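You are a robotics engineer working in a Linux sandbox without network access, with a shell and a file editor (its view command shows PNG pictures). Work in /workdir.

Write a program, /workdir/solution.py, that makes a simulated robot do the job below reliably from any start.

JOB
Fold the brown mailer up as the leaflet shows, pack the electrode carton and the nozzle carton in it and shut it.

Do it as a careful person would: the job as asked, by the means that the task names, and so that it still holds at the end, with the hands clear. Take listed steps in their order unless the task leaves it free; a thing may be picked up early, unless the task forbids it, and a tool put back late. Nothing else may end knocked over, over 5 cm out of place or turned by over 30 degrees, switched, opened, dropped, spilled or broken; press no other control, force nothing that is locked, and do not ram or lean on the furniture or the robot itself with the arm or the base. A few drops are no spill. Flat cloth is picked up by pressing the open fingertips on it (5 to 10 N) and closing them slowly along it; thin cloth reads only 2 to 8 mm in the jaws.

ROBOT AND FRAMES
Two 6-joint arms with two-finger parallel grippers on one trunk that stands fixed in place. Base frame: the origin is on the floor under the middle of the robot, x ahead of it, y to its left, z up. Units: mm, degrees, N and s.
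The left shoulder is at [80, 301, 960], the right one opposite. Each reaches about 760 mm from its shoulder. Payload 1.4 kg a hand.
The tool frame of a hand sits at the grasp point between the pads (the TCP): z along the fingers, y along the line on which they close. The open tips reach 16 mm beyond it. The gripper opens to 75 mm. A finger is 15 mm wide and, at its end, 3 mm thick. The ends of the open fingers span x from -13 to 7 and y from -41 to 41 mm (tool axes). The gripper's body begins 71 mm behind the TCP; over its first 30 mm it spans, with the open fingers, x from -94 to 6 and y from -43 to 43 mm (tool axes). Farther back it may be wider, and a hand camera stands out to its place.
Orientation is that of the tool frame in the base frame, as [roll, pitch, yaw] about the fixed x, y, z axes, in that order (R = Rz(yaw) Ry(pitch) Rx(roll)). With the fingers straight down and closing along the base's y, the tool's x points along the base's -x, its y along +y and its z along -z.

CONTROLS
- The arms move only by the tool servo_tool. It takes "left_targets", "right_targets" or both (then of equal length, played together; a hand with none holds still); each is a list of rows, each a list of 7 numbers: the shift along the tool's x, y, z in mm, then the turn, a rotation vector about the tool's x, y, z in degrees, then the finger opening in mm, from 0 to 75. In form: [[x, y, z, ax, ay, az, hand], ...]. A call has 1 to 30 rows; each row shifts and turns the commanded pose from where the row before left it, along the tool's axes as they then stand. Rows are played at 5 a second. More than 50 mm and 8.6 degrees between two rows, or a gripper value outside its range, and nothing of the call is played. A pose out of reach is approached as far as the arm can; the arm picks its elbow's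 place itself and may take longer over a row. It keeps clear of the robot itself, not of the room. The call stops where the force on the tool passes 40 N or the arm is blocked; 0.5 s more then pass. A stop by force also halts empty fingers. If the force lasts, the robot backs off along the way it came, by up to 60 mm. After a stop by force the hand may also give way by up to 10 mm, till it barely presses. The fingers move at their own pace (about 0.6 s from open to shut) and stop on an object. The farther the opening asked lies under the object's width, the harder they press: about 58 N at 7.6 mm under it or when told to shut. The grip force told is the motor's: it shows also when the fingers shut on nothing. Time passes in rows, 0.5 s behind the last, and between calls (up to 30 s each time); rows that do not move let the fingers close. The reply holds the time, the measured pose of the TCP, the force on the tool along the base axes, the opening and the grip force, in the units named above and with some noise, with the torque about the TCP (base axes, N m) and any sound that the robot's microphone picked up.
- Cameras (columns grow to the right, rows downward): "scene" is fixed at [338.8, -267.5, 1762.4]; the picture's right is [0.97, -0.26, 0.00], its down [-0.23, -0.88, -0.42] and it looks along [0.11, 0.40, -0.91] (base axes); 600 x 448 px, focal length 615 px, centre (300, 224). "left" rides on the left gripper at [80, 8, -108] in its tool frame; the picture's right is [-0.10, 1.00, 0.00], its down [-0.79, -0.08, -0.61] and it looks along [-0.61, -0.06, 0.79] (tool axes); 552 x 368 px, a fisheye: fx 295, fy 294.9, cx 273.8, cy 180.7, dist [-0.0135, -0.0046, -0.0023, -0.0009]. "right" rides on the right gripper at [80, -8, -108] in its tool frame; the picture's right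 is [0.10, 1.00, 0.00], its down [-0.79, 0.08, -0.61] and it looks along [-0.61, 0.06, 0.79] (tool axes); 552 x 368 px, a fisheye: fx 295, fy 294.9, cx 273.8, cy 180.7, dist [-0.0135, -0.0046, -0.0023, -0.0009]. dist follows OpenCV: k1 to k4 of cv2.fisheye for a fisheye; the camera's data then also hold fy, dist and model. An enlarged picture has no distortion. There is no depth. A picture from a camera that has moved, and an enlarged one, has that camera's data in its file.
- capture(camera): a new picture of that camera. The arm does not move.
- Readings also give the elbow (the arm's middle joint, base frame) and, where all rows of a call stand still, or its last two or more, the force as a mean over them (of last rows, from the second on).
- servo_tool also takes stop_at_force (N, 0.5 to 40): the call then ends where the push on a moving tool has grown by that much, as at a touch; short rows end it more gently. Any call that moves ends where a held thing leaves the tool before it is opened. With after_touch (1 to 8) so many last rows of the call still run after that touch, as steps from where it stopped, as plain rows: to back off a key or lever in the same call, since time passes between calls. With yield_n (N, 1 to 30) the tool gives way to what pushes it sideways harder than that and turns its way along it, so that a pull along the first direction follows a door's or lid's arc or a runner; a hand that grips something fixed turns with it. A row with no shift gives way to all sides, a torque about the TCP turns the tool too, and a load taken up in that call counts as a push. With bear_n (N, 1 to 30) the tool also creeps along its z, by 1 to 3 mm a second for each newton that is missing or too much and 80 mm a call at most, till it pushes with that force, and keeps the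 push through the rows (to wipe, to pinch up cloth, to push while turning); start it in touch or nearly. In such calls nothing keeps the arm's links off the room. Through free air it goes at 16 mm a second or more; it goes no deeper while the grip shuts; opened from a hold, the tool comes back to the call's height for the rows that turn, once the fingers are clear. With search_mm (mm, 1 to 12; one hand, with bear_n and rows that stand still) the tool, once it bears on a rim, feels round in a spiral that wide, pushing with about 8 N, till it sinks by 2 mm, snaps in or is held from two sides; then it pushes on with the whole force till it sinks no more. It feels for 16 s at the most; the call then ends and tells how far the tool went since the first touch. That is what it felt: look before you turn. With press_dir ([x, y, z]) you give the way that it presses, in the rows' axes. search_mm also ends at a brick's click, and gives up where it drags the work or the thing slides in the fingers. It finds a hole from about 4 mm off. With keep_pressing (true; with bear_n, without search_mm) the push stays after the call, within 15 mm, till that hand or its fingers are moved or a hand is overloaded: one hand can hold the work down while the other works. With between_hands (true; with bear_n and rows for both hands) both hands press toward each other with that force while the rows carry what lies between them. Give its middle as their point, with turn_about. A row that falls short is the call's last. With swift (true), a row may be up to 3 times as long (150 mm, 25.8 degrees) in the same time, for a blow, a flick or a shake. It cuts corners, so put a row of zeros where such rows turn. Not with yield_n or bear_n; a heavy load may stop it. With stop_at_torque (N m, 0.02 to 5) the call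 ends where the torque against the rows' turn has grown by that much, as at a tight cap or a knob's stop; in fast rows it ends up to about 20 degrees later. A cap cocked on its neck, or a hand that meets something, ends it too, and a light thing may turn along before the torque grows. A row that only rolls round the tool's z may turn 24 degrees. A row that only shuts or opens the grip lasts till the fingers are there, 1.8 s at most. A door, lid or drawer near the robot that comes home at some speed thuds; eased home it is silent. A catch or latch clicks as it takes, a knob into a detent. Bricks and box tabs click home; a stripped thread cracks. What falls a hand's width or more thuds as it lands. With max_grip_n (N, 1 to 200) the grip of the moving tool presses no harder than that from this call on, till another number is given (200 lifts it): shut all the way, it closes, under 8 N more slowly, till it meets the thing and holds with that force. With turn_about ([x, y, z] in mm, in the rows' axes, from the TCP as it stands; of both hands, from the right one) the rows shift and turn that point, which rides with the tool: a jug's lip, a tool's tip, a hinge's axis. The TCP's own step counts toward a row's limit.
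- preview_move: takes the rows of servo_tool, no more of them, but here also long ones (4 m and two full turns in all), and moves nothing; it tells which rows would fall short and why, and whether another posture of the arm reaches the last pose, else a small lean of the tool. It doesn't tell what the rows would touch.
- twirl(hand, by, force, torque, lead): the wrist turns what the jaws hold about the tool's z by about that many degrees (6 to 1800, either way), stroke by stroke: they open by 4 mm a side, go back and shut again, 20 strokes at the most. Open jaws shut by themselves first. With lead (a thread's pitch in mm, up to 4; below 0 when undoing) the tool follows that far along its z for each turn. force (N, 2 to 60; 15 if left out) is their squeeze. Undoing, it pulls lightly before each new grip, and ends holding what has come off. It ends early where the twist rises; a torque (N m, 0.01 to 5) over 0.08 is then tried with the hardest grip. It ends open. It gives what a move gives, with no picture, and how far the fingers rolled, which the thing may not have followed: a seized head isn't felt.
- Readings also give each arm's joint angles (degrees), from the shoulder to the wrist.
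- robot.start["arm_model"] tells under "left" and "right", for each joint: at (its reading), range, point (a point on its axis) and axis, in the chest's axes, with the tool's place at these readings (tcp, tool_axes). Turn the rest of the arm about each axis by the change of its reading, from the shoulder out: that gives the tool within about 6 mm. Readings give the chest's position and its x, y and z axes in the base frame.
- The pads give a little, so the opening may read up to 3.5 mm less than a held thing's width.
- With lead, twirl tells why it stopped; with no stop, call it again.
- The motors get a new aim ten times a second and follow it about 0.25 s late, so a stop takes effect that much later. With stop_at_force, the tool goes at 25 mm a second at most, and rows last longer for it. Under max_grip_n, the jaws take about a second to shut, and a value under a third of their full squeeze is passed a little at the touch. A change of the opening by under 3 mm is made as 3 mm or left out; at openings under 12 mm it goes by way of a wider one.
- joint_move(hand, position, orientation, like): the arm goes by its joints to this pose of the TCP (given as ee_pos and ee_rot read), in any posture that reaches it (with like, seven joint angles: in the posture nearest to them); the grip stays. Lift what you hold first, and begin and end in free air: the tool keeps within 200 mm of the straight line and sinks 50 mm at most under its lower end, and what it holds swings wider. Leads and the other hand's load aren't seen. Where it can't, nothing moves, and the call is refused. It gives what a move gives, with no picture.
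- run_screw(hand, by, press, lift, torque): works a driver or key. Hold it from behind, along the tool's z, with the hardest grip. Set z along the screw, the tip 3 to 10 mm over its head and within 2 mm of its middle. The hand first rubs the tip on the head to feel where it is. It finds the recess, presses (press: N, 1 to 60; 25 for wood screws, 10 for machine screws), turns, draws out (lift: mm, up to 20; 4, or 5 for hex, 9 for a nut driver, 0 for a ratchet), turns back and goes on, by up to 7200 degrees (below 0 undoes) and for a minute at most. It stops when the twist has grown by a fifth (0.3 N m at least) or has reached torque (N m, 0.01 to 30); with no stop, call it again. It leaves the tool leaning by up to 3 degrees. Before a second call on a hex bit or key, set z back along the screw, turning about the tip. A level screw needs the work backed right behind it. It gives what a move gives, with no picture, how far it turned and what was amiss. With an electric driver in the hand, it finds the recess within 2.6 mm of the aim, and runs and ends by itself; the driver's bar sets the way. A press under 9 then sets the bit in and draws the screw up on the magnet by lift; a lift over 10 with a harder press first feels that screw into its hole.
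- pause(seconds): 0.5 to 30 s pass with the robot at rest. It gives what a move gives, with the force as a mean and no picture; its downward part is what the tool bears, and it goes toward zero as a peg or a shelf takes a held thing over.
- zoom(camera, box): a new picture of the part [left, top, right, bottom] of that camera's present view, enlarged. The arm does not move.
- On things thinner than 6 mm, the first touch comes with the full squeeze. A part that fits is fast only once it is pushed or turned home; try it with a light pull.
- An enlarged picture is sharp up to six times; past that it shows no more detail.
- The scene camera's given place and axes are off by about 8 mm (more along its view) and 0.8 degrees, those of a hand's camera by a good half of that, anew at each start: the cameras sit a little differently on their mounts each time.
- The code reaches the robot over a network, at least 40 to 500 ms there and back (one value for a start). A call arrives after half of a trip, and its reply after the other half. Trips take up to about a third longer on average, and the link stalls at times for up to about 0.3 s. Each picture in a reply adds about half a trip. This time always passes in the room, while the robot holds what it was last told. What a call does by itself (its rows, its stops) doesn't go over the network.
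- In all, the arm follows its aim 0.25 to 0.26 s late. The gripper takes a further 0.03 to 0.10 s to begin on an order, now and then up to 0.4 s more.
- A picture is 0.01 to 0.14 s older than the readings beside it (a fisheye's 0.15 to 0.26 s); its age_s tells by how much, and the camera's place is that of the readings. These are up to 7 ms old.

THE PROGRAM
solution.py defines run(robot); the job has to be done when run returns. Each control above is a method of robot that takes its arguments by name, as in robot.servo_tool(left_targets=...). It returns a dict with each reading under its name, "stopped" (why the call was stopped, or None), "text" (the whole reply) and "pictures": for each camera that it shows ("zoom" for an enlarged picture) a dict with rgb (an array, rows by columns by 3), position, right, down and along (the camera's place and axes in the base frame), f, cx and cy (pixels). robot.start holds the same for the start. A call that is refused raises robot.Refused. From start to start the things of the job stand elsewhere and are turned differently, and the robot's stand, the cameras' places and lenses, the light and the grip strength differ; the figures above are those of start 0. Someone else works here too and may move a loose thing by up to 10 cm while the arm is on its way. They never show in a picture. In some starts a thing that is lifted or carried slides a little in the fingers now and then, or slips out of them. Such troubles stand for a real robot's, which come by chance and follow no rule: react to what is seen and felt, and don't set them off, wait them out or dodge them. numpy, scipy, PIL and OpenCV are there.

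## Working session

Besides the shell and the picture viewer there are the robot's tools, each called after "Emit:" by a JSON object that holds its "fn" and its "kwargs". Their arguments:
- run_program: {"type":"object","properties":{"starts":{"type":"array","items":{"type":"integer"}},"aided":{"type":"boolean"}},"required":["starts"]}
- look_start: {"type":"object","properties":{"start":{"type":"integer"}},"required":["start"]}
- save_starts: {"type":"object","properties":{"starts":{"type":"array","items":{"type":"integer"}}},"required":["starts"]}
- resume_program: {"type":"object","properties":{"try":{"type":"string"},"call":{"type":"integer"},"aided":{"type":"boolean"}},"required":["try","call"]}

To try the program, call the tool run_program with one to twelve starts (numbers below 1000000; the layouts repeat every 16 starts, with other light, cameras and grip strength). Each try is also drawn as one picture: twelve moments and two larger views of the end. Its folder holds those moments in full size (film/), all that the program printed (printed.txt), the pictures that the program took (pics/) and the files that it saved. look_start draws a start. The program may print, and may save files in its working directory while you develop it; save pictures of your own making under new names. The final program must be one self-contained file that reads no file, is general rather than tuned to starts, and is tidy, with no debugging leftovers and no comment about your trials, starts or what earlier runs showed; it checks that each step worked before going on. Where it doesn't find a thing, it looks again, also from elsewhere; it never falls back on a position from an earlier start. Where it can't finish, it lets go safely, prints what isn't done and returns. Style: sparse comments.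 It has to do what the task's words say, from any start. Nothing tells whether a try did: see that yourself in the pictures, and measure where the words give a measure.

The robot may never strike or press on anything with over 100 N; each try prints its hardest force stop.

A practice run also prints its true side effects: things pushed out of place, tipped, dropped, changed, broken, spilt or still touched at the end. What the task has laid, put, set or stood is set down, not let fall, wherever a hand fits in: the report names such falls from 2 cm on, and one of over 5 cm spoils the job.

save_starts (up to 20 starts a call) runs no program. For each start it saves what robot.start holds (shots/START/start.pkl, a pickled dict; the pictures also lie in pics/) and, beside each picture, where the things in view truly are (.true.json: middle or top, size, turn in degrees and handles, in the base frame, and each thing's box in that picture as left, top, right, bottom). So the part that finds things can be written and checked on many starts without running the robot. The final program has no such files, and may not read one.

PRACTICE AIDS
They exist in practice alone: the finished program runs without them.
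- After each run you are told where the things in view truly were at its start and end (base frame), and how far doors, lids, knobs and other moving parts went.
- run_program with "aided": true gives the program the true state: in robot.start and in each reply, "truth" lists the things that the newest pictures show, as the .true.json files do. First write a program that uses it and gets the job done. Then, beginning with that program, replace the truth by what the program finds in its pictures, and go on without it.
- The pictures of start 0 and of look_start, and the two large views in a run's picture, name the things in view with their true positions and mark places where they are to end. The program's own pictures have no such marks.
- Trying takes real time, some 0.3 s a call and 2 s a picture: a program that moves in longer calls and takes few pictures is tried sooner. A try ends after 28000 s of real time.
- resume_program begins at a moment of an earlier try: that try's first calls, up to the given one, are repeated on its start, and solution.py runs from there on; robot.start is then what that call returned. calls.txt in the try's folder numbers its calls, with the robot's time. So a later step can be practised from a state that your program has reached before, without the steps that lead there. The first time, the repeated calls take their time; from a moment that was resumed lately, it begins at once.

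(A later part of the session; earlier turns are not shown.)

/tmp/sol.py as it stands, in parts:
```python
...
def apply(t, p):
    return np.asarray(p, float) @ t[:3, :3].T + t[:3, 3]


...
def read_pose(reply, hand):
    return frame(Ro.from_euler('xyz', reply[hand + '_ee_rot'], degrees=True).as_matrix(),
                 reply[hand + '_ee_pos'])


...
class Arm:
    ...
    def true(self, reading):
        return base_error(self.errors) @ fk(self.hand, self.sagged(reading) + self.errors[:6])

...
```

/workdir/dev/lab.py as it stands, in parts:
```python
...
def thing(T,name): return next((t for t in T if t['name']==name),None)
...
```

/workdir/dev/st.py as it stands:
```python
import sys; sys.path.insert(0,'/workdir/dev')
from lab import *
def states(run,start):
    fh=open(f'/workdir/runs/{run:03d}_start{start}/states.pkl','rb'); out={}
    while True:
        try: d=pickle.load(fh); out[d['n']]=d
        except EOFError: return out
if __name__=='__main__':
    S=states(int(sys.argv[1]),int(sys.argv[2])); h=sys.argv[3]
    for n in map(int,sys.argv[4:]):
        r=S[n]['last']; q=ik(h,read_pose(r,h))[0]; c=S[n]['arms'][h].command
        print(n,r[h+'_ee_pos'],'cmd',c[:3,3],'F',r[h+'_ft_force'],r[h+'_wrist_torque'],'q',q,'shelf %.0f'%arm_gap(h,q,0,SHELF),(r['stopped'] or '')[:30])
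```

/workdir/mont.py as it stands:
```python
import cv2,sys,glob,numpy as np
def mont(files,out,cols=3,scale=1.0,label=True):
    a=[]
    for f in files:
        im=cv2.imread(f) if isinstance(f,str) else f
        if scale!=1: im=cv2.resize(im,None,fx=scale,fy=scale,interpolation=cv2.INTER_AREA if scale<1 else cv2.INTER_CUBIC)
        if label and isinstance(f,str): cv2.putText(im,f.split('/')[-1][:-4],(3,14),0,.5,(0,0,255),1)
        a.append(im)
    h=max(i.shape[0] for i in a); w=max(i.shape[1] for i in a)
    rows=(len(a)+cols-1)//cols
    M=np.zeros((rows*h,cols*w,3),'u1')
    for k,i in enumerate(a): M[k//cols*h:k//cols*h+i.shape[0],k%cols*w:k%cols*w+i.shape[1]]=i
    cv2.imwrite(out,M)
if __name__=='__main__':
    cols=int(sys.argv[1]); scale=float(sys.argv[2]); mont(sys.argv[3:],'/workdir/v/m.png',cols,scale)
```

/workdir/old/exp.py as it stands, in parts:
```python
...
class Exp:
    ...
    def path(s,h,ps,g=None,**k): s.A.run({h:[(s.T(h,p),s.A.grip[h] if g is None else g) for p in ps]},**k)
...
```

Emit:
{"fn": "run_program", "kwargs": {"starts": [81,82,85,86,87,88,89,90,91,93,94,95], "aided": true}}

```text
start 81: the program ran to its end; ended at 1121 s after 431 calls; force stops 0; side effects: none; picture: runs/086_start81/film.png
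truly, at the start (base frame, mm): brown mailer middle [435.0, -82.0, 741.0], turned -62.0 degrees; electrode carton middle [583.0, 248.0, 748.0], turned 35.0 degrees; brown mailer inside top [439.0, -80.0, 743.0], turned -62.0 degrees; nozzle carton middle [577.0, -315.0, 748.0], turned -31.0 degrees; brown mailer right front ear middle [415.0, -214.0, 741.0], turned to -0.0 degrees (shut 90.0, open 0.0); brown mailer left inner wall middle [350.0, 80.0, 741.0], turned to -0.0 degrees (shut 90.0, open 0.0); brown mailer right inner wall middle [520.0, -244.0, 741.0], turned to -0.0 degrees (shut 90.0, open 0.0)
truly, at the end (base frame, mm): brown mailer middle [400.0, 1.0, 741.0], turned -91.0 degrees; electrode carton middle [376.0, 0.0, 751.0], turned -91.0 degrees
truly, parts that move: brown mailer right front ear turns from 90 (shut) to 0 (open) degrees: -0 at the start, -49.7 to 148 on the way, 89.4 at the end; brown mailer left inner wall turns from 90 (shut) to 0 (open) degrees: -0 at the start, -0.1 to 110.8 on the way, 98.3 at the end; brown mailer right inner wall turns from 90 (shut) to 0 (open) degrees: -0 at the start, -0.1 to 109.6 on the way, 97.1 at the end; brown mailer left outer wall turns from 90 (shut) to 0 (open) degrees: -0 at the start, -0 to 90.4 on the way, 89.6 at the end; brown mailer left wall top turns from 90 (shut) to 0 (open) degrees: -0 at the start, -0.1 to 91.6 on the way, 80.9 at the end; brown mailer left front ear turns from 90 (shut) to 0 (open) degrees: -0 at the start, -49.7 to 147.5 on the way, 89.4 at the end; brown mailer left back ear turns from 90 (shut) to 0 (open) degrees: 0 at the start, -63.2 to 151.1 on the way, 89.5 at the end; brown mailer front wall turns from 90 (shut) to 0 (open) degrees: 0 at the start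, 0 to 152.4 on the way, 89.2 at the end
done 431 1120 Looking again: ABORT lock:pinch.

start 82: the program ran to its end; ended at 1185 s after 525 calls; force stops 0; side effects: none; picture: runs/086_start82/film.png
truly, at the start (base frame, mm): brown mailer middle [494.0, 38.0, 741.0], turned -121.0 degrees; electrode carton middle [392.0, 269.0, 748.0], turned 107.0 degrees; brown mailer inside top [497.0, 36.0, 743.0], turned -121.0 degrees; nozzle carton middle [563.0, -365.0, 748.0], turned -169.0 degrees; brown mailer front wall middle [425.0, 80.0, 741.0], turned to 0.0 degrees (shut 90.0, open 0.0); brown mailer left front ear middle [481.0, 171.0, 741.0], turned to -0.0 degrees (shut 90.0, open 0.0); brown mailer right front ear middle [370.0, -13.0, 741.0], turned to -0.0 degrees (shut 90.0, open 0.0); brown mailer left outer wall middle [554.0, 139.0, 741.0], turned to -0.0 degrees (shut 90.0, open 0.0); brown mailer left wall top middle [571.0, 168.0, 741.0], turned to -0.0 degrees (shut 90.0, open 0.0); brown mailer left inner wall middle [588.0, 195.0, 741.0], turned to -0.0 degrees (shut 90.0, open 0.0); brown mailer right outer wall middle [433.0, -63.0, 741.0], turned to -0.0 degrees (shut 90.0, open 0.0); brown mailer right wall top middle [416.0, -91.0, 741.0], turned to -0.0 degrees (shut 90.0, open 0.0); brown mailer back wall middle [563.0, -4.0, 741.0], turned to -0.0 degrees (shut 90.0, open 0.0); brown mailer left back ear middle [617.0, 89.0, 741.0], turned to 0.0 degrees (shut 90.0, open 0.0); brown mailer right inner wall middle [400.0, -118.0, 741.0], turned to -0.0 degrees (shut 90.0, open 0.0); brown mailer right back ear middle [507.0, -95.0, 741.0], turned to 0.0 degrees (shut 90.0, open 0.0)
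truly, at the end (base frame, mm): brown mailer middle [393.0, 0.0, 741.0], turned -91.0 degrees; electrode carton middle [370.0, 7.0, 751.0], turned 87.0 degrees
truly, parts that move: brown mailer front wall turns from 90 (shut) to 0 (open) degrees: 0 at the start, 0 to 155.1 on the way, 89.2 at the end; brown mailer left front ear turns from 90 (shut) to 0 (open) degrees: -0 at the start, -58.9 to 150.3 on the way, 89.5 at the end; brown mailer right front ear turns from 90 (shut) to 0 (open) degrees: -0 at the start, -58.9 to 149.4 on the way, 89.4 at the end; brown mailer left outer wall turns from 90 (shut) to 0 (open) degrees: -0 at the start, -0.5 to 90.4 on the way, 89.6 at the end; brown mailer left wall top turns from 90 (shut) to 0 (open) degrees: -0 at the start, -0 to 92.3 on the way, 80.7 at the end; brown mailer left inner wall turns from 90 (shut) to 0 (open) degrees: -0 at the start, -1.6 to 109.2 on the way, 98.5 at the end; brown mailer right outer wall turns from 90 (shut) to 0 (open) degrees: -0 at the start, -0.1 to 90.4 on the way, 89.6 at the end; brown mailer right wall top turns from 90 (shut) to 0 (open) degrees: -0 at the start, -0.2 to 99.5 on the way, 81.6 at the end
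done 525 1185 Looking again: ABORT lock:deep/r. Looking again: the electrode carton has slipped out.

start 85: the program ran to its end; ended at 1164 s after 535 calls; force stops 1, the hardest at 40 N; side effects: none; picture: runs/086_start85/film.png
truly, at the start (base frame, mm): brown mailer middle [306.0, 29.0, 741.0], turned -108.0 degrees; electrode carton middle [262.0, 405.0, 748.0], turned -146.0 degrees; brown mailer inside top [309.0, 28.0, 743.0], turned -108.0 degrees; nozzle carton middle [319.0, -223.0, 748.0], turned -38.0 degrees; brown mailer left inner wall middle [361.0, 203.0, 741.0], turned to -0.0 degrees (shut 90.0, open 0.0); brown mailer right outer wall middle [270.0, -84.0, 741.0], turned to -0.0 degrees (shut 90.0, open 0.0); brown mailer left wall top middle [351.0, 173.0, 741.0], turned to -0.0 degrees (shut 90.0, open 0.0); brown mailer right front ear middle [197.0, -50.0, 741.0], turned to -0.0 degrees (shut 90.0, open 0.0); brown mailer right wall top middle [260.0, -115.0, 741.0], turned to -0.0 degrees (shut 90.0, open 0.0); brown mailer left outer wall middle [341.0, 141.0, 741.0], turned to -0.0 degrees (shut 90.0, open 0.0); brown mailer front wall middle [229.0, 53.0, 741.0], turned to 0.0 degrees (shut 90.0, open 0.0); brown mailer left front ear middle [262.0, 155.0, 741.0], turned to -0.0 degrees (shut 90.0, open 0.0); brown mailer right back ear middle [349.0, -97.0, 741.0], turned to 0.0 degrees (shut 90.0, open 0.0); brown mailer right inner wall middle [251.0, -145.0, 741.0], turned to -0.0 degrees (shut 90.0, open 0.0); brown mailer back wall middle [383.0, 4.0, 741.0], turned to -0.0 degrees (shut 90.0, open 0.0); brown mailer left back ear middle [414.0, 107.0, 741.0], turned to 0.0 degrees (shut 90.0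, open 0.0)
truly, at the end (base frame, mm): brown mailer middle [397.0, -5.0, 741.0], turned -89.0 degrees; electrode carton middle [383.0, -2.0, 751.0], turned 92.0 degrees; brown mailer inside top [401.0, -5.0, 743.0], turned -89.0 degrees; nozzle carton middle [402.0, -393.0, 748.0], turned -1.0 degrees
truly, parts that move: brown mailer left inner wall turns from 90 (shut) to 0 (open) degrees: -0 at the start, -1.6 to 110.3 on the way, 99 at the end; brown mailer right outer wall turns from 90 (shut) to 0 (open) degrees: -0 at the start, -0.1 to 90.4 on the way, 89.6 at the end; brown mailer left wall top turns from 90 (shut) to 0 (open) degrees: -0 at the start, -0 to 87.4 on the way, 80.2 at the end; brown mailer right front ear turns from 90 (shut) to 0 (open) degrees: -0 at the start, -62.7 to 143.8 on the way, 89.4 at the end; brown mailer right wall top turns from 90 (shut) to 0 (open) degrees: -0 at the start, -0 to 99.4 on the way, 79.6 at the end; brown mailer left outer wall turns from 90 (shut) to 0 (open) degrees: -0 at the start, -0.1 to 90.4 on the way, 89.6 at the end; brown mailer front wall turns from 90 (shut) to 0 (open) degrees: 0 at the start, 0 to 156.2 on the way, 89.3 at the end; brown mailer left front ear turns from 90 (shut) to 0 (open) degrees: -0 at the start, -62.7 to 149.6 on the way, 89.4 at the end
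rig.Trouble: the nozzle carton cannot be gripped 535 1164 Looking again: a hand has met something in its way. Looking again: the nozzle carton cannot be gripped. Looking again: the nozzle carton cannot be gripped. Looking again: the nozzle carton cannot be gripped. Looking again: the nozzle carton cannot be gripped.

start 86: the program ran to its end; ended at 1045 s after 437 calls; force stops 0; side effects: none; picture: runs/086_start86/film.png
truly, at the start (base frame, mm): brown mailer middle [417.0, -25.0, 741.0], turned -127.0 degrees; electrode carton middle [296.0, 194.0, 748.0], turned -157.0 degrees; brown mailer inside top [420.0, -27.0, 743.0], turned -127.0 degrees; nozzle carton middle [405.0, -233.0, 748.0], turned 96.0 degrees; brown mailer right wall top middle [326.0, -146.0, 741.0], turned to -0.0 degrees (shut 90.0, open 0.0); brown mailer right inner wall middle [307.0, -171.0, 741.0], turned to -0.0 degrees (shut 90.0, open 0.0); brown mailer right outer wall middle [346.0, -119.0, 741.0], turned to -0.0 degrees (shut 90.0, open 0.0); brown mailer right back ear middle [416.0, -159.0, 741.0], turned to 0.0 degrees (shut 90.0, open 0.0); brown mailer front wall middle [352.0, 23.0, 741.0], turned to 0.0 degrees (shut 90.0, open 0.0); brown mailer left front ear middle [417.0, 109.0, 741.0], turned to -0.0 degrees (shut 90.0, open 0.0); brown mailer right front ear middle [289.0, -63.0, 741.0], turned to -0.0 degrees (shut 90.0, open 0.0); brown mailer right lid wing middle [486.0, -200.0, 741.0], turned to 0.0 degrees (shut 90.0, open 0.0); brown mailer back wall middle [482.0, -74.0, 741.0], turned to -0.0 degrees (shut 90.0, open 0.0); brown mailer left outer wall middle [487.0, 69.0, 741.0], turned to -0.0 degrees (shut 90.0, open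 0.0); brown mailer left wall top middle [507.0, 96.0, 741.0], turned to -0.0 degrees (shut 90.0, open 0.0); brown mailer lid middle [545.0, -121.0, 741.0], turned to -0.0 degrees (shut 90.0, open 0.0)
truly, at the end (base frame, mm): brown mailer middle [408.0, -3.0, 741.0], turned -88.0 degrees; electrode carton middle [387.0, -2.0, 751.0], turned 92.0 degrees
truly, parts that move: brown mailer right wall top turns from 90 (shut) to 0 (open) degrees: -0 at the start, -0 to 99.1 on the way, 81.5 at the end; brown mailer right inner wall turns from 90 (shut) to 0 (open) degrees: -0 at the start, -0 to 109.8 on the way, 97.8 at the end; brown mailer right outer wall turns from 90 (shut) to 0 (open) degrees: -0 at the start, -0 to 90.4 on the way, 89.6 at the end; brown mailer right back ear turns from 90 (shut) to 0 (open) degrees: 0 at the start, -57.2 to 144.7 on the way, 89.5 at the end; brown mailer front wall turns from 90 (shut) to 0 (open) degrees: 0 at the start, 0 to 153.3 on the way, 89.2 at the end; brown mailer left front ear turns from 90 (shut) to 0 (open) degrees: -0 at the start, -53 to 149.1 on the way, 89.4 at the end; brown mailer right front ear turns from 90 (shut) to 0 (open) degrees: -0 at the start, -53 to 148.4 on the way, 89.4 at the end; brown mailer right lid wing turns from 90 (shut) to 0 (open) degrees: 0 at the start, 0 to 160 on the way, 94.8 at the end
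done 437 1045 Looking again: the left hand has not got to [376.  93. 784.].

start 87: the program ran to its end; ended at 1088 s after 491 calls; force stops 3, the hardest at 40 N; side effects: sp electrodes was dropped, not set down; electrode carton was let fall 6 cm into its place; picture: runs/086_start87/film.png
truly, at the start (base frame, mm): brown mailer middle [483.0, 33.0, 741.0], turned -94.0 degrees; electrode carton middle [454.0, 395.0, 748.0], turned -39.0 degrees; brown mailer inside top [487.0, 33.0, 743.0], turned -94.0 degrees; nozzle carton middle [406.0, -315.0, 748.0], turned -103.0 degrees; brown mailer right front ear middle [396.0, -68.0, 741.0], turned to -0.0 degrees (shut 90.0, open 0.0); brown mailer right wall top middle [473.0, -117.0, 741.0], turned to -0.0 degrees (shut 90.0, open 0.0); brown mailer right outer wall middle [475.0, -84.0, 741.0], turned to -0.0 degrees (shut 90.0, open 0.0); brown mailer right inner wall middle [470.0, -149.0, 741.0], turned to -0.0 degrees (shut 90.0, open 0.0); brown mailer front wall middle [403.0, 39.0, 741.0], turned to 0.0 degrees (shut 90.0, open 0.0); brown mailer left front ear middle [411.0, 146.0, 741.0], turned to -0.0 degrees (shut 90.0, open 0.0); brown mailer right back ear middle [555.0, -79.0, 741.0], turned to 0.0 degrees (shut 90.0, open 0.0); brown mailer left outer wall middle [492.0, 151.0, 741.0], turned to -0.0 degrees (shut 90.0, open 0.0); brown mailer left wall top middle [494.0, 184.0, 741.0], turned to -0.0 degrees (shut 90.0, open 0.0); brown mailer left inner wall middle [496.0, 216.0, 741.0], turned to -0.0 degrees (shut 90.0, open 0.0); brown mailer back wall middle [564.0, 28.0, 741.0], turned to -0.0 degrees (shut 90.0, open 0.0); brown mailer left back ear middle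 [570.0, 135.0, 741.0], turned to 0.0 degrees (shut 90.0, open 0.0)
truly, at the end (base frame, mm): brown mailer middle [395.0, 2.0, 741.0], turned -89.0 degrees; electrode carton middle [374.0, -3.0, 751.0], turned -88.0 degrees
truly, parts that move: brown mailer right front ear turns from 90 (shut) to 0 (open) degrees: -0 at the start, -62 to 147.2 on the way, 89.4 at the end; brown mailer right wall top turns from 90 (shut) to 0 (open) degrees: -0 at the start, -0 to 99.6 on the way, 81.1 at the end; brown mailer right outer wall turns from 90 (shut) to 0 (open) degrees: -0 at the start, -0 to 90.4 on the way, 89.6 at the end; brown mailer right inner wall turns from 90 (shut) to 0 (open) degrees: -0 at the start, -0 to 110.8 on the way, 98.1 at the end; brown mailer front wall turns from 90 (shut) to 0 (open) degrees: 0 at the start, 0 to 156.1 on the way, 89.3 at the end; brown mailer left front ear turns from 90 (shut) to 0 (open) degrees: -0 at the start, -62 to 153.6 on the way, 89.4 at the end; brown mailer right back ear turns from 90 (shut) to 0 (open) degrees: 0 at the start, -67 to 146.7 on the way, 89.5 at the end; brown mailer left outer wall turns from 90 (shut) to 0 (open) degrees: -0 at the start, -0.3 to 90.3 on the way, 89.6 at the end
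done 491 1088 Looking again: a hand has met something in its way. Looking again: a hand has met something in its way. Looking again: a hand has met something in its way. Looking again: the electrode carton has slipped out.

start 88: the program ran to its end; ended at 904 s after 407 calls; force stops 0; side effects: none; picture: runs/086_start88/film.png
truly, at the start (base frame, mm): brown mailer middle [318.0, 148.0, 741.0], turned 63.0 degrees; electrode carton middle [507.0, 399.0, 748.0], turned 170.0 degrees; brown mailer inside top [315.0, 150.0, 743.0], turned 63.0 degrees; nozzle carton middle [441.0, -290.0, 748.0], turned 6.0 degrees; brown mailer right lid wing middle [219.0, 308.0, 741.0], turned to 0.0 degrees (shut 90.0, open 0.0); brown mailer right back ear middle [296.0, 279.0, 741.0], turned to 0.0 degrees (shut 90.0, open 0.0); brown mailer right inner wall middle [401.0, 311.0, 741.0], turned to -0.0 degrees (shut 90.0, open 0.0); brown mailer right wall top middle [386.0, 282.0, 741.0], turned to -0.0 degrees (shut 90.0, open 0.0); brown mailer right outer wall middle [372.0, 253.0, 741.0], turned to -0.0 degrees (shut 90.0, open 0.0); brown mailer lid middle [175.0, 220.0, 741.0], turned to -0.0 degrees (shut 90.0, open 0.0); brown mailer left inner wall middle [236.0, -16.0, 741.0], turned to -0.0 degrees (shut 90.0, open 0.0)
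truly, at the end (base frame, mm): brown mailer middle [402.0, 3.0, 741.0], turned -88.0 degrees; electrode carton middle [383.0, 4.0, 751.0], turned 94.0 degrees
truly, parts that move: brown mailer right lid wing turns from 90 (shut) to 0 (open) degrees: 0 at the start, 0 to 160.7 on the way, 95.1 at the end; brown mailer right back ear turns from 90 (shut) to 0 (open) degrees: 0 at the start, -64.1 to 149.8 on the way, 89.5 at the end; brown mailer right inner wall turns from 90 (shut) to 0 (open) degrees: -0 at the start, -0.1 to 109.9 on the way, 99.2 at the end; brown mailer right wall top turns from 90 (shut) to 0 (open) degrees: -0 at the start, -0 to 99.2 on the way, 80 at the end; brown mailer right outer wall turns from 90 (shut) to 0 (open) degrees: -0 at the start, -0 to 90.4 on the way, 89.6 at the end; brown mailer lid turns from 90 (shut) to 0 (open) degrees: -0 at the start, -25.1 to 91.5 on the way, 91.5 at the end; brown mailer left inner wall turns from 90 (shut) to 0 (open) degrees: -0 at the start, -0.1 to 110.9 on the way, 99.2 at the end; brown mailer back wall turns from 90 (shut) to 0 (open) degrees: -0 at the start, -0.1 to 156.7 on the way, 91.2 at the end
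done 407 904

start 89: the program ran to its end; ended at 1019 s after 417 calls; force stops 4, the hardest at 40 N; side effects: none; picture: runs/086_start89/film.png
truly, at the start (base frame, mm): brown mailer middle [399.0, -125.0, 741.0], turned -9.0 degrees; electrode carton middle [424.0, 269.0, 748.0], turned 83.0 degrees; brown mailer inside top [400.0, -121.0, 743.0], turned -9.0 degrees; nozzle carton middle [288.0, -336.0, 748.0], turned -141.0 degrees; brown mailer front wall middle [386.0, -204.0, 741.0], turned to 0.0 degrees (shut 90.0, open 0.0); brown mailer left lid wing middle [327.0, 49.0, 741.0], turned to 0.0 degrees (shut 90.0, open 0.0); brown mailer left back ear middle [305.0, -29.0, 741.0], turned to 0.0 degrees (shut 90.0, open 0.0); brown mailer left front ear middle [281.0, -187.0, 741.0], turned to -0.0 degrees (shut 90.0, open 0.0); brown mailer left wall top middle [250.0, -101.0, 741.0], turned to -0.0 degrees (shut 90.0, open 0.0); brown mailer left outer wall middle [282.0, -106.0, 741.0], turned to -0.0 degrees (shut 90.0, open 0.0); brown mailer left inner wall middle [218.0, -96.0, 741.0], turned to -0.0 degrees (shut 90.0, open 0.0); brown mailer right front ear middle [493.0, -220.0, 741.0], turned to -0.0 degrees (shut 90.0, open 0.0); brown mailer lid middle [424.0, 34.0, 741.0], turned to -0.0 degrees (shut 90.0, open 0.0); brown mailer back wall middle [412.0, -45.0, 741.0], turned to -0.0 degrees (shut 90.0, open 0.0); brown mailer tuck flap middle [436.0, 109.0, 741.0], turned to -0.0 degrees (shut 90.0, open 0.0); brown mailer right outer wall middle [516.0, -143.0, 741.0], turned to -0.0 degrees (shut 90.0, open 0.0)
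truly, at the end (base frame, mm): brown mailer middle [405.0, 13.0, 741.0], turned -91.0 degrees; electrode carton middle [384.0, 1.0, 751.0], turned -88.0 degrees; brown mailer inside top [409.0, 13.0, 743.0], turned -91.0 degrees; nozzle carton middle [400.0, -387.0, 748.0], turned 180.0 degrees
truly, parts that move: brown mailer front wall turns from 90 (shut) to 0 (open) degrees: 0 at the start, 0 to 152.2 on the way, 90.6 at the end; brown mailer left lid wing turns from 90 (shut) to 0 (open) degrees: 0 at the start, 0 to 0.6 on the way, 0.1 at the end; brown mailer left back ear turns from 90 (shut) to 0 (open) degrees: 0 at the start, -65.3 to 147.9 on the way, 89.4 at the end; brown mailer left front ear turns from 90 (shut) to 0 (open) degrees: -0 at the start, -48.7 to 147.8 on the way, 89.5 at the end; brown mailer left wall top turns from 90 (shut) to 0 (open) degrees: -0 at the start, -0 to 89.1 on the way, 81.6 at the end; brown mailer left outer wall turns from 90 (shut) to 0 (open) degrees: -0 at the start, -0 to 90.3 on the way, 89.6 at the end; brown mailer left inner wall turns from 90 (shut) to 0 (open) degrees: -0 at the start, -1.6 to 110.6 on the way, 97.7 at the end; brown mailer right front ear turns from 90 (shut) to 0 (open) degrees: -0 at the start, -48.7 to 152.5 on the way, 89.4 at the end
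rig.Trouble: a hand has met something in its way 417 1019 Looking again: a hand has met something in its way. Looking again: a hand has met something in its way. Looking again: a hand has met something in its way. Looking again: a hand has met something in its way.

start 90: the program ran to its end; ended at 1191 s after 523 calls; force stops 3, the hardest at 41 N; side effects: none; picture: runs/086_start90/film.png
truly, at the start (base frame, mm): brown mailer middle [491.0, 46.0, 741.0], turned -165.0 degrees; electrode carton middle [453.0, 341.0, 748.0], turned -15.0 degrees; brown mailer inside top [492.0, 43.0, 743.0], turned -165.0 degrees; nozzle carton middle [451.0, -252.0, 748.0], turned 61.0 degrees; brown mailer right front ear middle [367.0, 96.0, 741.0], turned to -0.0 degrees (shut 90.0, open 0.0); brown mailer front wall middle [470.0, 124.0, 741.0], turned to 0.0 degrees (shut 90.0, open 0.0); brown mailer right outer wall middle [377.0, 16.0, 741.0], turned to -0.0 degrees (shut 90.0, open 0.0); brown mailer right wall top middle [345.0, 8.0, 741.0], turned to -0.0 degrees (shut 90.0, open 0.0); brown mailer right inner wall middle [314.0, 0.0, 741.0], turned to -0.0 degrees (shut 90.0, open 0.0); brown mailer left front ear middle [574.0, 151.0, 741.0], turned to -0.0 degrees (shut 90.0, open 0.0); brown mailer right back ear middle [407.0, -58.0, 741.0], turned to 0.0 degrees (shut 90.0, open 0.0); brown mailer left outer wall middle [605.0, 77.0, 741.0], turned to -0.0 degrees (shut 90.0, open 0.0); brown mailer back wall middle [512.0, -32.0, 741.0], turned to -0.0 degrees (shut 90.0, open 0.0); brown mailer left wall top middle [637.0, 85.0, 741.0], turned to -0.0 degrees (shut 90.0, open 0.0); brown mailer right lid wing middle [437.0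, -134.0, 741.0], turned to 0.0 degrees (shut 90.0, open 0.0); brown mailer left inner wall middle [668.0, 93.0, 741.0], turned to -0.0 degrees (shut 90.0, open 0.0)
truly, at the end (base frame, mm): brown mailer middle [393.0, 0.0, 741.0], turned -90.0 degrees; electrode carton middle [407.0, 381.0, 748.0], turned -1.0 degrees; brown mailer inside top [397.0, 0.0, 743.0], turned -90.0 degrees; nozzle carton middle [403.0, -392.0, 748.0], turned 0.0 degrees; brown mailer right inner wall middle [393.0, -183.0, 742.0], turned to -0.1 degrees (shut 90.0, open 0.0); brown mailer left wall top middle [394.0, 126.0, 791.0], turned to 41.1 degrees (shut 90.0, open 0.0); brown mailer right wall top middle [393.0, -151.0, 742.0], turned to 0.1 degrees (shut 90.0, open 0.0)
truly, parts that move: brown mailer right front ear turns from 90 (shut) to 0 (open) degrees: -0 at the start, -63.7 to 144 on the way, 82.4 at the end; brown mailer front wall turns from 90 (shut) to 0 (open) degrees: 0 at the start, 0 to 156.6 on the way, 90.4 at the end; brown mailer right outer wall turns from 90 (shut) to 0 (open) degrees: -0 at the start, -0 to 0.9 on the way, 0.4 at the end; brown mailer right wall top turns from 90 (shut) to 0 (open) degrees: -0 at the start, -0 to 0.5 on the way, 0.1 at the end; brown mailer right inner wall turns from 90 (shut) to 0 (open) degrees: -0 at the start, -0.1 to -0 on the way, -0.1 at the end; brown mailer left front ear turns from 90 (shut) to 0 (open) degrees: -0 at the start, -63.7 to 146 on the way, 86.5 at the end; brown mailer right back ear turns from 90 (shut) to 0 (open) degrees: 0 at the start, -57.9 to 151.4 on the way, 86.5 at the end; brown mailer left outer wall turns from 90 (shut) to 0 (open) degrees: -0 at the start, -0.4 to 90.4 on the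 way, 50.9 at the end
rig.Trouble: a hand has met something in its way 523 1191 Looking again: a hand has met something in its way. Looking again: the left inner flap does not come up. Looking again: a hand has met something in its way. Looking again: the card has sprung back. Looking again: a hand has met something in its way.

start 91: the program ran to its end; ended at 973 s after 403 calls; force stops 0; side effects: none; picture: runs/086_start91/film.png
truly, at the start (base frame, mm): brown mailer middle [367.0, -92.0, 741.0], turned -83.0 degrees; electrode carton middle [573.0, 164.0, 748.0], turned -171.0 degrees; brown mailer inside top [371.0, -92.0, 743.0], turned -83.0 degrees; nozzle carton middle [507.0, -287.0, 748.0], turned -75.0 degrees; brown mailer right inner wall middle [390.0, -274.0, 741.0], turned to -0.0 degrees (shut 90.0, open 0.0); brown mailer right wall top middle [386.0, -242.0, 741.0], turned to -0.0 degrees (shut 90.0, open 0.0); brown mailer left inner wall middle [345.0, 89.0, 741.0], turned to -0.0 degrees (shut 90.0, open 0.0); brown mailer right front ear middle [302.0, -209.0, 741.0], turned to -0.0 degrees (shut 90.0, open 0.0); brown mailer right outer wall middle [382.0, -209.0, 741.0], turned to -0.0 degrees (shut 90.0, open 0.0); brown mailer left wall top middle [349.0, 57.0, 741.0], turned to -0.0 degrees (shut 90.0, open 0.0)
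truly, at the end (base frame, mm): brown mailer middle [406.0, 2.0, 741.0], turned -91.0 degrees; electrode carton middle [388.0, 4.0, 751.0], turned 92.0 degrees
truly, parts that move: brown mailer right inner wall turns from 90 (shut) to 0 (open) degrees: -0 at the start, -0.1 to 109.6 on the way, 97.2 at the end; brown mailer right wall top turns from 90 (shut) to 0 (open) degrees: -0 at the start, -0 to 99.4 on the way, 82 at the end; brown mailer left inner wall turns from 90 (shut) to 0 (open) degrees: -0 at the start, -0.1 to 110.6 on the way, 98.2 at the end; brown mailer right front ear turns from 90 (shut) to 0 (open) degrees: -0 at the start, -60.3 to 146.3 on the way, 89.4 at the end; brown mailer right outer wall turns from 90 (shut) to 0 (open) degrees: -0 at the start, -0 to 90.4 on the way, 89.6 at the end; brown mailer left wall top turns from 90 (shut) to 0 (open) degrees: -0 at the start, -0.1 to 91.9 on the way, 81 at the end; brown mailer right back ear turns from 90 (shut) to 0 (open) degrees: 0 at the start, -54.9 to 147.8 on the way, 89.5 at the end; brown mailer left outer wall turns from 90 (shut) to 0 (open) degrees: -0 at the start, -0 to 90.3 on the way, 89.6 at the end
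done 403 973

start 93: the program ran to its end; ended at 893 s after 421 calls; force stops 0; side effects: none; picture: runs/086_start93/film.png
truly, at the start (base frame, mm): brown mailer middle [407.0, 25.0, 741.0], turned -79.0 degrees; electrode carton middle [457.0, 452.0, 748.0], turned 62.0 degrees; brown mailer inside top [411.0, 26.0, 743.0], turned -79.0 degrees; nozzle carton middle [374.0, -269.0, 748.0], turned 167.0 degrees; brown mailer right front ear middle [349.0, -95.0, 741.0], turned to -0.0 degrees (shut 90.0, open 0.0); brown mailer front wall middle [328.0, 10.0, 741.0], turned to 0.0 degrees (shut 90.0, open 0.0); brown mailer right outer wall middle [429.0, -91.0, 741.0], turned to -0.0 degrees (shut 90.0, open 0.0); brown mailer left front ear middle [309.0, 116.0, 741.0], turned to -0.0 degrees (shut 90.0, open 0.0); brown mailer right wall top middle [435.0, -123.0, 741.0], turned to -0.0 degrees (shut 90.0, open 0.0); brown mailer right inner wall middle [441.0, -155.0, 741.0], turned to -0.0 degrees (shut 90.0, open 0.0); brown mailer left outer wall middle [385.0, 141.0, 741.0], turned to -0.0 degrees (shut 90.0, open 0.0); brown mailer right back ear middle [505.0, -66.0, 741.0], turned to 0.0 degrees (shut 90.0, open 0.0); brown mailer back wall middle [487.0, 40.0, 741.0], turned to -0.0 degrees (shut 90.0, open 0.0); brown mailer left wall top middle [379.0, 173.0, 741.0], turned to -0.0 degrees (shut 90.0, open 0.0); brown mailer left inner wall middle [373.0, 205.0, 741.0], turned to -0.0 degrees (shut 90.0, open 0.0); brown mailer left back ear middle [466.0, 145.0, 741.0], turned to 0.0 degrees (shut 90.0, open 0.0)
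truly, at the end (base frame, mm): brown mailer middle [405.0, -4.0, 741.0], turned -91.0 degrees; electrode carton middle [386.0, 0.0, 751.0], turned -89.0 degrees
truly, parts that move: brown mailer right front ear turns from 90 (shut) to 0 (open) degrees: -0 at the start, -62.9 to 150.9 on the way, 89.4 at the end; brown mailer front wall turns from 90 (shut) to 0 (open) degrees: 0 at the start, 0 to 156.3 on the way, 89.2 at the end; brown mailer right outer wall turns from 90 (shut) to 0 (open) degrees: -0 at the start, -0 to 90.4 on the way, 89.6 at the end; brown mailer left front ear turns from 90 (shut) to 0 (open) degrees: -0 at the start, -62.9 to 150.1 on the way, 89.4 at the end; brown mailer right wall top turns from 90 (shut) to 0 (open) degrees: -0 at the start, -0 to 99.4 on the way, 81.3 at the end; brown mailer right inner wall turns from 90 (shut) to 0 (open) degrees: -0 at the start, -1.6 to 110.7 on the way, 98 at the end; brown mailer left outer wall turns from 90 (shut) to 0 (open) degrees: -0 at the start, -0 to 90.4 on the way, 89.6 at the end; brown mailer right back ear turns from 90 (shut) to 0 (open) degrees: 0 at the start, -55.5 to 145.8 on the way, 89.5 at the end
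done 421 892

start 94: the program ran to its end; ended at 1083 s after 491 calls; force stops 2, the hardest at 43 N; side effects: none; picture: runs/086_start94/film.png
truly, at the start (base frame, mm): brown mailer middle [374.0, 60.0, 741.0], turned -86.0 degrees; electrode carton middle [340.0, 415.0, 748.0], turned 61.0 degrees; brown mailer inside top [378.0, 61.0, 743.0], turned -86.0 degrees; nozzle carton middle [440.0, -198.0, 748.0], turned 62.0 degrees; brown mailer left front ear middle [286.0, 161.0, 741.0], turned to -0.0 degrees (shut 90.0, open 0.0); brown mailer left outer wall middle [365.0, 178.0, 741.0], turned to -0.0 degrees (shut 90.0, open 0.0); brown mailer left wall top middle [362.0, 211.0, 741.0], turned to -0.0 degrees (shut 90.0, open 0.0); brown mailer left inner wall middle [360.0, 243.0, 741.0], turned to -0.0 degrees (shut 90.0, open 0.0); brown mailer front wall middle [293.0, 54.0, 741.0], turned to 0.0 degrees (shut 90.0, open 0.0); brown mailer left back ear middle [445.0, 174.0, 741.0], turned to 0.0 degrees (shut 90.0, open 0.0); brown mailer back wall middle [455.0, 67.0, 741.0], turned to -0.0 degrees (shut 90.0, open 0.0); brown mailer right front ear middle [303.0, -53.0, 741.0], turned to -0.0 degrees (shut 90.0, open 0.0); brown mailer left lid wing middle [526.0, 171.0, 741.0], turned to 0.0 degrees (shut 90.0, open 0.0); brown mailer right outer wall middle [383.0, -57.0, 741.0], turned to -0.0 degrees (shut 90.0, open 0.0); brown mailer right inner wall middle [388.0, -122.0, 741.0], turned to -0.0 degrees (shut 90.0, open 0.0); brown mailer lid middle [534.0, 73.0, 741.0], turned to -0.0 degrees (shut 90.0, open 0.0)
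truly, at the end (base frame, mm): brown mailer middle [396.0, -5.0, 741.0], turned -92.0 degrees; electrode carton middle [373.0, -4.0, 751.0], turned -90.0 degrees
truly, parts that move: brown mailer left front ear turns from 90 (shut) to 0 (open) degrees: -0 at the start, -45 to 148.7 on the way, 89.5 at the end; brown mailer left outer wall turns from 90 (shut) to 0 (open) degrees: -0 at the start, -0.1 to 90.4 on the way, 89.6 at the end; brown mailer left wall top turns from 90 (shut) to 0 (open) degrees: -0 at the start, -0.1 to 89.7 on the way, 79.5 at the end; brown mailer left inner wall turns from 90 (shut) to 0 (open) degrees: -0 at the start, -0.1 to 111.1 on the way, 99.7 at the end; brown mailer front wall turns from 90 (shut) to 0 (open) degrees: 0 at the start, 0 to 151.1 on the way, 89.2 at the end; brown mailer left back ear turns from 90 (shut) to 0 (open) degrees: 0 at the start, -63.3 to 159.1 on the way, 89.5 at the end; brown mailer back wall turns from 90 (shut) to 0 (open) degrees: -0 at the start, -0.1 to 156.4 on the way, 91.3 at the end; brown mailer right front ear turns from 90 (shut) to 0 (open) degrees: -0 at the start, -45 to 150.5 on the way, 89.4 at the end
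done 491 1083 Looking again: a hand has met something in its way. Looking again: a hand has met something in its way.

start 95: the program ran to its end; ended at 490 s after 210 calls; force stops 0; side effects: none; picture: runs/086_start95/film.png
truly, at the start (base frame, mm): brown mailer middle [372.0, -27.0, 741.0], turned -117.0 degrees; electrode carton middle [434.0, 260.0, 748.0], turned 56.0 degrees; brown mailer inside top [375.0, -29.0, 743.0], turned -117.0 degrees; nozzle carton middle [359.0, -342.0, 748.0], turned -171.0 degrees; brown mailer right inner wall middle [289.0, -190.0, 741.0], turned to -0.0 degrees (shut 90.0, open 0.0); brown mailer right wall top middle [303.0, -162.0, 741.0], turned to -0.0 degrees (shut 90.0, open 0.0); brown mailer right outer wall middle [318.0, -133.0, 741.0], turned to -0.0 degrees (shut 90.0, open 0.0); brown mailer right front ear middle [252.0, -87.0, 741.0], turned to -0.0 degrees (shut 90.0, open 0.0); brown mailer right back ear middle [394.0, -159.0, 741.0], turned to 0.0 degrees (shut 90.0, open 0.0); brown mailer right lid wing middle [470.0, -188.0, 741.0], turned to 0.0 degrees (shut 90.0, open 0.0); brown mailer front wall middle [300.0, 9.0, 741.0], turned to 0.0 degrees (shut 90.0, open 0.0); brown mailer back wall middle [444.0, -64.0, 741.0], turned to -0.0 degrees (shut 90.0, open 0.0); brown mailer lid middle [515.0, -100.0, 741.0], turned to -0.0 degrees (shut 90.0, open 0.0); brown mailer left front ear middle [350.0, 104.0, 741.0], turned to -0.0 degrees (shut 90.0, open 0.0); brown mailer left outer wall middle [425.0, 78.0, 741.0], turned to -0.0 degrees (shut 90.0, open 0.0); brown mailer left back ear middle [491.0, 32.0, 741.0], turned to 0.0 degrees (shut 90.0, open 0.0)
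truly, at the end (base frame, mm): brown mailer middle [372.0, -27.0, 741.0], turned -117.0 degrees; electrode carton middle [497.0, 292.0, 759.0], turned 45.0 degrees; brown mailer inside top [375.0, -29.0, 743.0], turned -117.0 degrees; nozzle carton middle [359.0, -342.0, 748.0], turned -171.0 degrees; brown mailer right inner wall middle [289.0, -190.0, 741.0], turned to -0.0 degrees (shut 90.0, open 0.0); brown mailer right wall top middle [303.0, -162.0, 741.0], turned to -0.0 degrees (shut 90.0, open 0.0); brown mailer right outer wall middle [318.0, -133.0, 741.0], turned to -0.0 degrees (shut 90.0, open 0.0); brown mailer right back ear middle [394.0, -159.0, 741.0], turned to 0.0 degrees (shut 90.0, open 0.0)
truly, parts that move: brown mailer right inner wall turns from 90 (shut) to 0 (open) degrees: -0 at the start, -0 to -0 on the way, -0 at the end; brown mailer right wall top turns from 90 (shut) to 0 (open) degrees: -0 at the start, -0 to -0 on the way, -0 at the end; brown mailer right outer wall turns from 90 (shut) to 0 (open) degrees: -0 at the start, -0 to -0 on the way, -0 at the end; brown mailer right front ear turns from 90 (shut) to 0 (open) degrees: -0 at the start, -0 to -0 on the way, -0 at the end; brown mailer right back ear turns from 90 (shut) to 0 (open) degrees: 0 at the start, 0 to 0 on the way, 0 at the end; brown mailer right lid wing turns from 90 (shut) to 0 (open) degrees: 0 at the start, 0 to 0 on the way, 0 at the end; brown mailer front wall turns from 90 (shut) to 0 (open) degrees: 0 at the start, 0 to 0 on the way, 0 at the end; brown mailer back wall turns from 90 (shut) to 0 (open) degrees: -0 at the start, -0 to -0 on the way, -0 at the end
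rig.Trouble: the electrode carton cannot be gripped 210 490 Looking again: the electrode carton cannot be gripped. Looking again: the electrode carton cannot be gripped. Looking again: the electrode carton cannot be gripped. Looking again: the electrode carton cannot be gripped.
```

```bash
cd /workdir; cat > dev/lg.sh <<'E'
#!/bin/bash
# lg.sh RUN START FROM TO : the log between two call numbers
awk -v a=$3 -v b=$4 '{ if ($1 ~ /^[0-9]+$/) n=$1; if (n>=a && n<=b) print }' /workdir/runs/$1_start$2/log.txt | sed -E 's/  +/ /g; s/\[ /[/g; s/INTERRUPTED stopped in //; s/\(the readings are.*//; s/; the commanded.*//' | uniq | cut -c1-170
E
chmod +x dev/lg.sh; dev/lg.sh 086 95 0 62; echo; grep -n "Looking\|^==" runs/086_start85/log.txt | tail -n 12
```

```text
ABORTS []
== 0 finding the mailer 0
4 SPOT electrode scene True 22.1,17.3/0
4 SPOT nozzle scene True 0.5,-16.3/1
25 SURVEY 9 9 [362.7 -23.7] -116.5 t 49.7
27 SPOT electrode scene True 1.3,1.8/-0
27 SPOT nozzle scene True -0.2,-0.6/1
== 1 moving the electrode carton aside 27
29 SPOT electrode left True 1.3,1.8/-0
30 at l [-283 -75 14] [-3 -3 18] g63.7/0 0,0/0/0 
31 SPOT electrode left True -3.0,2.3/-0
34 SPOT electrode left False 
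36 SPOT electrode scene False 
38 SPOT electrode left True -4.2,-4.7/1
40 SPOT electrode left False 
42 SPOT electrode scene False 
44 SPOT electrode left True -2.8,-3.3/1
46 SPOT electrode left False 
48 SPOT electrode scene False 
50 SPOT electrode left True -2.8,-3.3/1
52 SPOT electrode left False 
54 SPOT electrode scene False 
56 SPOT electrode left True -4.2,-4.7/1
58 SPOT electrode left False 
60 SPOT electrode scene False 
62 SPOT electrode left True -2.8,-3.3/1
Looking again: the electrode carton cannot be gripped.

108:== 10 the left back ear 231
116:== 11 the left front ear 243
120:== 12 the left side wall 250
148:== 13 the left tab 290
149:== 14 the right side wall 290
172:== 15 the right tab 325
173:== 16 packing the electrode carton 325
200:== 17 packing the nozzle carton 374
219:Looking again: the nozzle carton cannot be gripped.
239:Looking again: the nozzle carton cannot be gripped.
259:Looking again: the nozzle carton cannot be gripped.
279:Looking again: the nozzle carton cannot be gripped.
```

```bash
cd /workdir; dev/lg.sh 086 85 325 392; cat > /tmp/e.py <<'E'
import sys; sys.path.insert(0,'/workdir/dev')
from st import *
S=states(86,95)
for n in range(27,40):
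    d=S[n]; r=d['last']; t=thing(r.get('truth',[]),'electrode carton'); P=d['arms']['left'].true(read_pose(r,'left'))
    print(n,apply(inv(d['G']),apply(P,TIPS)).round(),P[:3,2].round(2),P[:3,0].round(2),r['left_grip_width'],t and (t['centre'],t['yaw'],t['tilt']))
E
python3 /tmp/e.py; ls runs/086_start95/pics | grep png | sed -n 17,27p | tr '\n' ' '; python3 mont.py 3 0.8 $(ls runs/086_start95/pics/*.png | sed -n 19,24p)
```

```text
325 LOOK side 2 sup 0.93/696 err -0.2,-0.4/0.0 Rtop=80 t 749
== 15 the right tab 325
== 16 packing the electrode carton 325
328 SPOT electrode left True 0.4,-2.3/-0
329 at l [-380 33 12] [0 1 0] g63.9/0 0,0/0/0 tuck=0.1
330 SPOT electrode left True 2.4,-2.3/-0
333 SPOT electrode left True 0.4,-2.3/-0
334 at l [-381 32 12] [0 1 2] g63.9/0 
335 SPOT electrode left True 2.4,-2.3/-0
338 SPOT electrode left True 0.4,-2.3/-0
339 at l [-380 33 12] [0 -1 1] g63.9/0 
340 SPOT electrode left True 2.4,-2.3/-0
341 grip l [-381 34 11] [0 1 0] g37.5/25 
342 LOOK put_in 1 sup 0.92/402 err -0.4,-0.3/-0.0 t 778
343 over l [1 -1 93] [-2 -2 -2] g37.5/25 
345 in l [0 2 34] [1 0 -1] g37.5/24 
346 put l [-2 0 17] [-3 -4 13] g37.5/25 
347 open l [0 2 14] [1 1 0] g42.6/0 
348 up l [-5 -2 41] [2 1 -1] g0.0/30 
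349 nudged l [2 30 23] [2 2 -1] g35.4/0 0,3/0/0 lid=-3.0
354 LOOK contents 2 sup 0.84/506 err 0.1,-1.9/-0.1 t 812
INSIDE electrode [-2. -11. 11.] (0, 0) [-1. -1.] 0.92
357 nudged l [1 30 23] [2 2 -1] g35.4/0 
362 LOOK contents 2 sup 0.88/522 err -0.7,-1.2/-0.1 t 835
INSIDE electrode [-1. -12. 11.] (0, 0) [-1. 0.] 0.92
365 nudged l [2 30 23] [2 2 -1] g36.0/0 1,4/0/0 
370 LOOK contents 2 sup 0.88/525 err -1.0,-1.0/-0.1 t 859
INSIDE electrode [-2. -13. 11.] (0, 0) [-1. -1.] 0.92
373 nudged l [1 30 23] [1 2 -1] g36.0/0 1,2/0/0 
== 17 packing the nozzle carton 374
377 SPOT nozzle right True -3.2,-2.5/-0
378 at r [395 -2 17] [0 0 1] g64.2/0 
379 SPOT nozzle right True -5.2,-4.5/-0
382 SPOT nozzle right True -3.2,-2.5/-0
383 at r [395 -2 18] [0 1 1] g64.2/0 
384 SPOT nozzle right True -5.2,-2.5/-2
387 SPOT nozzle right True -3.2,-2.5/-0
388 at r [396 -2 18] [0 0 1] g64.2/0 
389 SPOT nozzle right True -5.2,-4.5/-2
392 SPOT nozzle right True -3.2,-4.5/-0
27 [227. 508. 933.] [ 0. -0. -1.] [-0.9 -0.4 -0. ] 74.9 ([434.0, 260.0, 748.0], 56.0, 0)
28 [434. 260. 807.] [ 0. -0. -1.] [-0.6 -0.8  0. ] 70.0 ([434.0, 260.0, 748.0], 56.0, 0)
29 [434. 260. 807.] [ 0. -0. -1.] [-0.6 -0.8  0. ] 70.0 ([434.0, 260.0, 748.0], 56.0, 0)
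30 [433. 260. 754.] [-0. -0. -1.] [-0.6 -0.8  0. ] 63.7 ([483.0, 301.0, 750.0], 56.0, 4)
31 [433. 260. 754.] [-0. -0. -1.] [-0.6 -0.8  0. ] 63.7 ([483.0, 301.0, 750.0], 56.0, 4)
32 [433. 261. 803.] [-0. -0. -1.] [-0.6 -0.8  0. ] 69.6 ([497.0, 292.0, 759.0], 45.0, 90)
33 [480. 298. 804.] [ 0. -0. -1.] [-0.6 -0.8  0. ] 69.6 ([497.0, 292.0, 759.0], 45.0, 90)
34 [480. 298. 804.] [ 0. -0. -1.] [-0.6 -0.8  0. ] 69.6 ([497.0, 292.0, 759.0], 45.0, 90)
35 [226. 506. 933.] [ 0.  0. -1.] [-0.9 -0.4 -0. ] 69.6 ([497.0, 292.0, 759.0], 45.0, 90)
36 [226. 506. 933.] [ 0.  0. -1.] [-0.9 -0.4 -0. ] 69.6 ([497.0, 292.0, 759.0], 45.0, 90)
37 [432. 364. 889.] [ 0.  -0.1 -1. ] [-0.   1.  -0.1] 74.5 ([497.0, 292.0, 759.0], 45.0, 90)
38 [432. 364. 889.] [ 0.  -0.1 -1. ] [-0.   1.  -0.1] 74.5 ([497.0, 292.0, 759.0], 45.0, 90)
39 [497. 287. 805.] [ 0. -0. -1.] [-0.7 -0.7  0. ] 69.6 ([497.0, 292.0, 759.0], 45.0, 90)
031_scene.png 032_scene.png 034_left.png 037_left.png 040_left.png 043_scene.png 045_left.png 049_left.png 051_scene.png 053_left.png 057_left.png 
```

View /workdir/v/m.png

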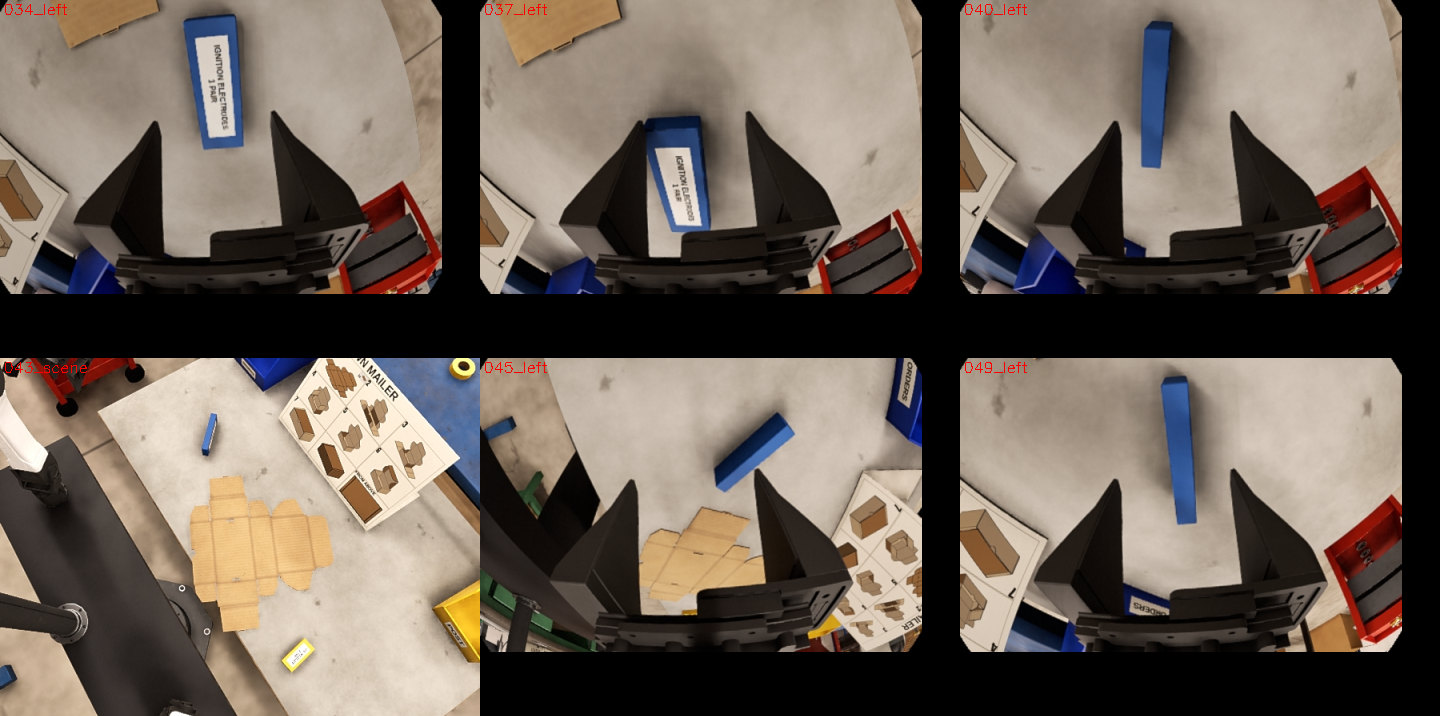

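```bash
cd /workdir; for s in 87 89 90 94 86 85; do echo "-- $s"; grep -E "^==|INTERR.*force|DRIFT|reach" -B1 runs/086_start$s/log.txt | grep -E "INTERR|DRIFT" -B1 | grep -v "^--" | sed -E 's/  +/ /g; s/\[ /[/g; s/INTERRUPTED stopped in //; s/\(the readings are.*//; s/the force on the tool passed its limit//' | uniq | cut -c1-170; done
```

```text
-- 87
edge at 13.8
row 5 (left hand):  at 40 N 
edge at 18.3
row 5 (left hand):  at 40 N 
edge at 18.0
row 5 (left hand):  at 40 N 
-- 89
295 astride r [86 -16 42] [0 0 0] g9.0/25 1,1/0/0 
row 6 (right hand):  at 40 N 
327 astride r [79 -8 46] [0 0 2] g9.2/25 -6,1/0/0 Rinner=87.1
row 6 (right hand):  at 40 N 
374 astride r [81 -13 45] [1 -1 0] g9.2/21 -3,1/0/0 Rinner=89.6
row 6 (right hand):  at 40 N 
406 astride r [83 -15 44] [0 0 0] g9.2/22 -2,2/-1/0 
row 6 (right hand):  at 40 N 
-- 90
194 in r [18 -97 3] [0 -2 -1] g0.0/34 front=17.0
row 20 (left hand):  at 40 N 
408 press l [-92 -15 20] [1 -4 32] g8.5/31 
row 5 (left hand):  at 40 N 
509 press l [-90 -15 20] [-1 -4 30] g8.3/35 
row 3 (left hand):  at 41 N 
-- 94
edge at 15.8
row 5 (right hand):  at 40 N 
268 press l [-90 -15 20] [-3 -6 34] g8.6/40 -1,0/0/0 
row 3 (left hand):  at 43 N 
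-- 86
51 down r [119 31 3] [1 0 3] g0.0/39 
INTERRUPTED None [('left hand out of reach, approached as far as the arm can', "row 6 (row 6: the arm would meet the robot's body; short by 6.0 mm and 0.0 degrees)")]
INTERRUPTED None [('left hand out of reach, approached as far as the arm can', "row 1 (row 1: the arm would meet the robot's body; short by 7.0 mm and 1.0 degrees)")]
DRAG [([298.0, -19.0], -89), ([288.0, -20.0], -45)] [[-108.0, 75.0], [118.0, -30.0]]
DRIFT left 40.11070486076886
-- 85
166 in r [16 -96 5] [1 -2 -1] g0.0/39 
row 20 (left hand):  at 40 N 
```

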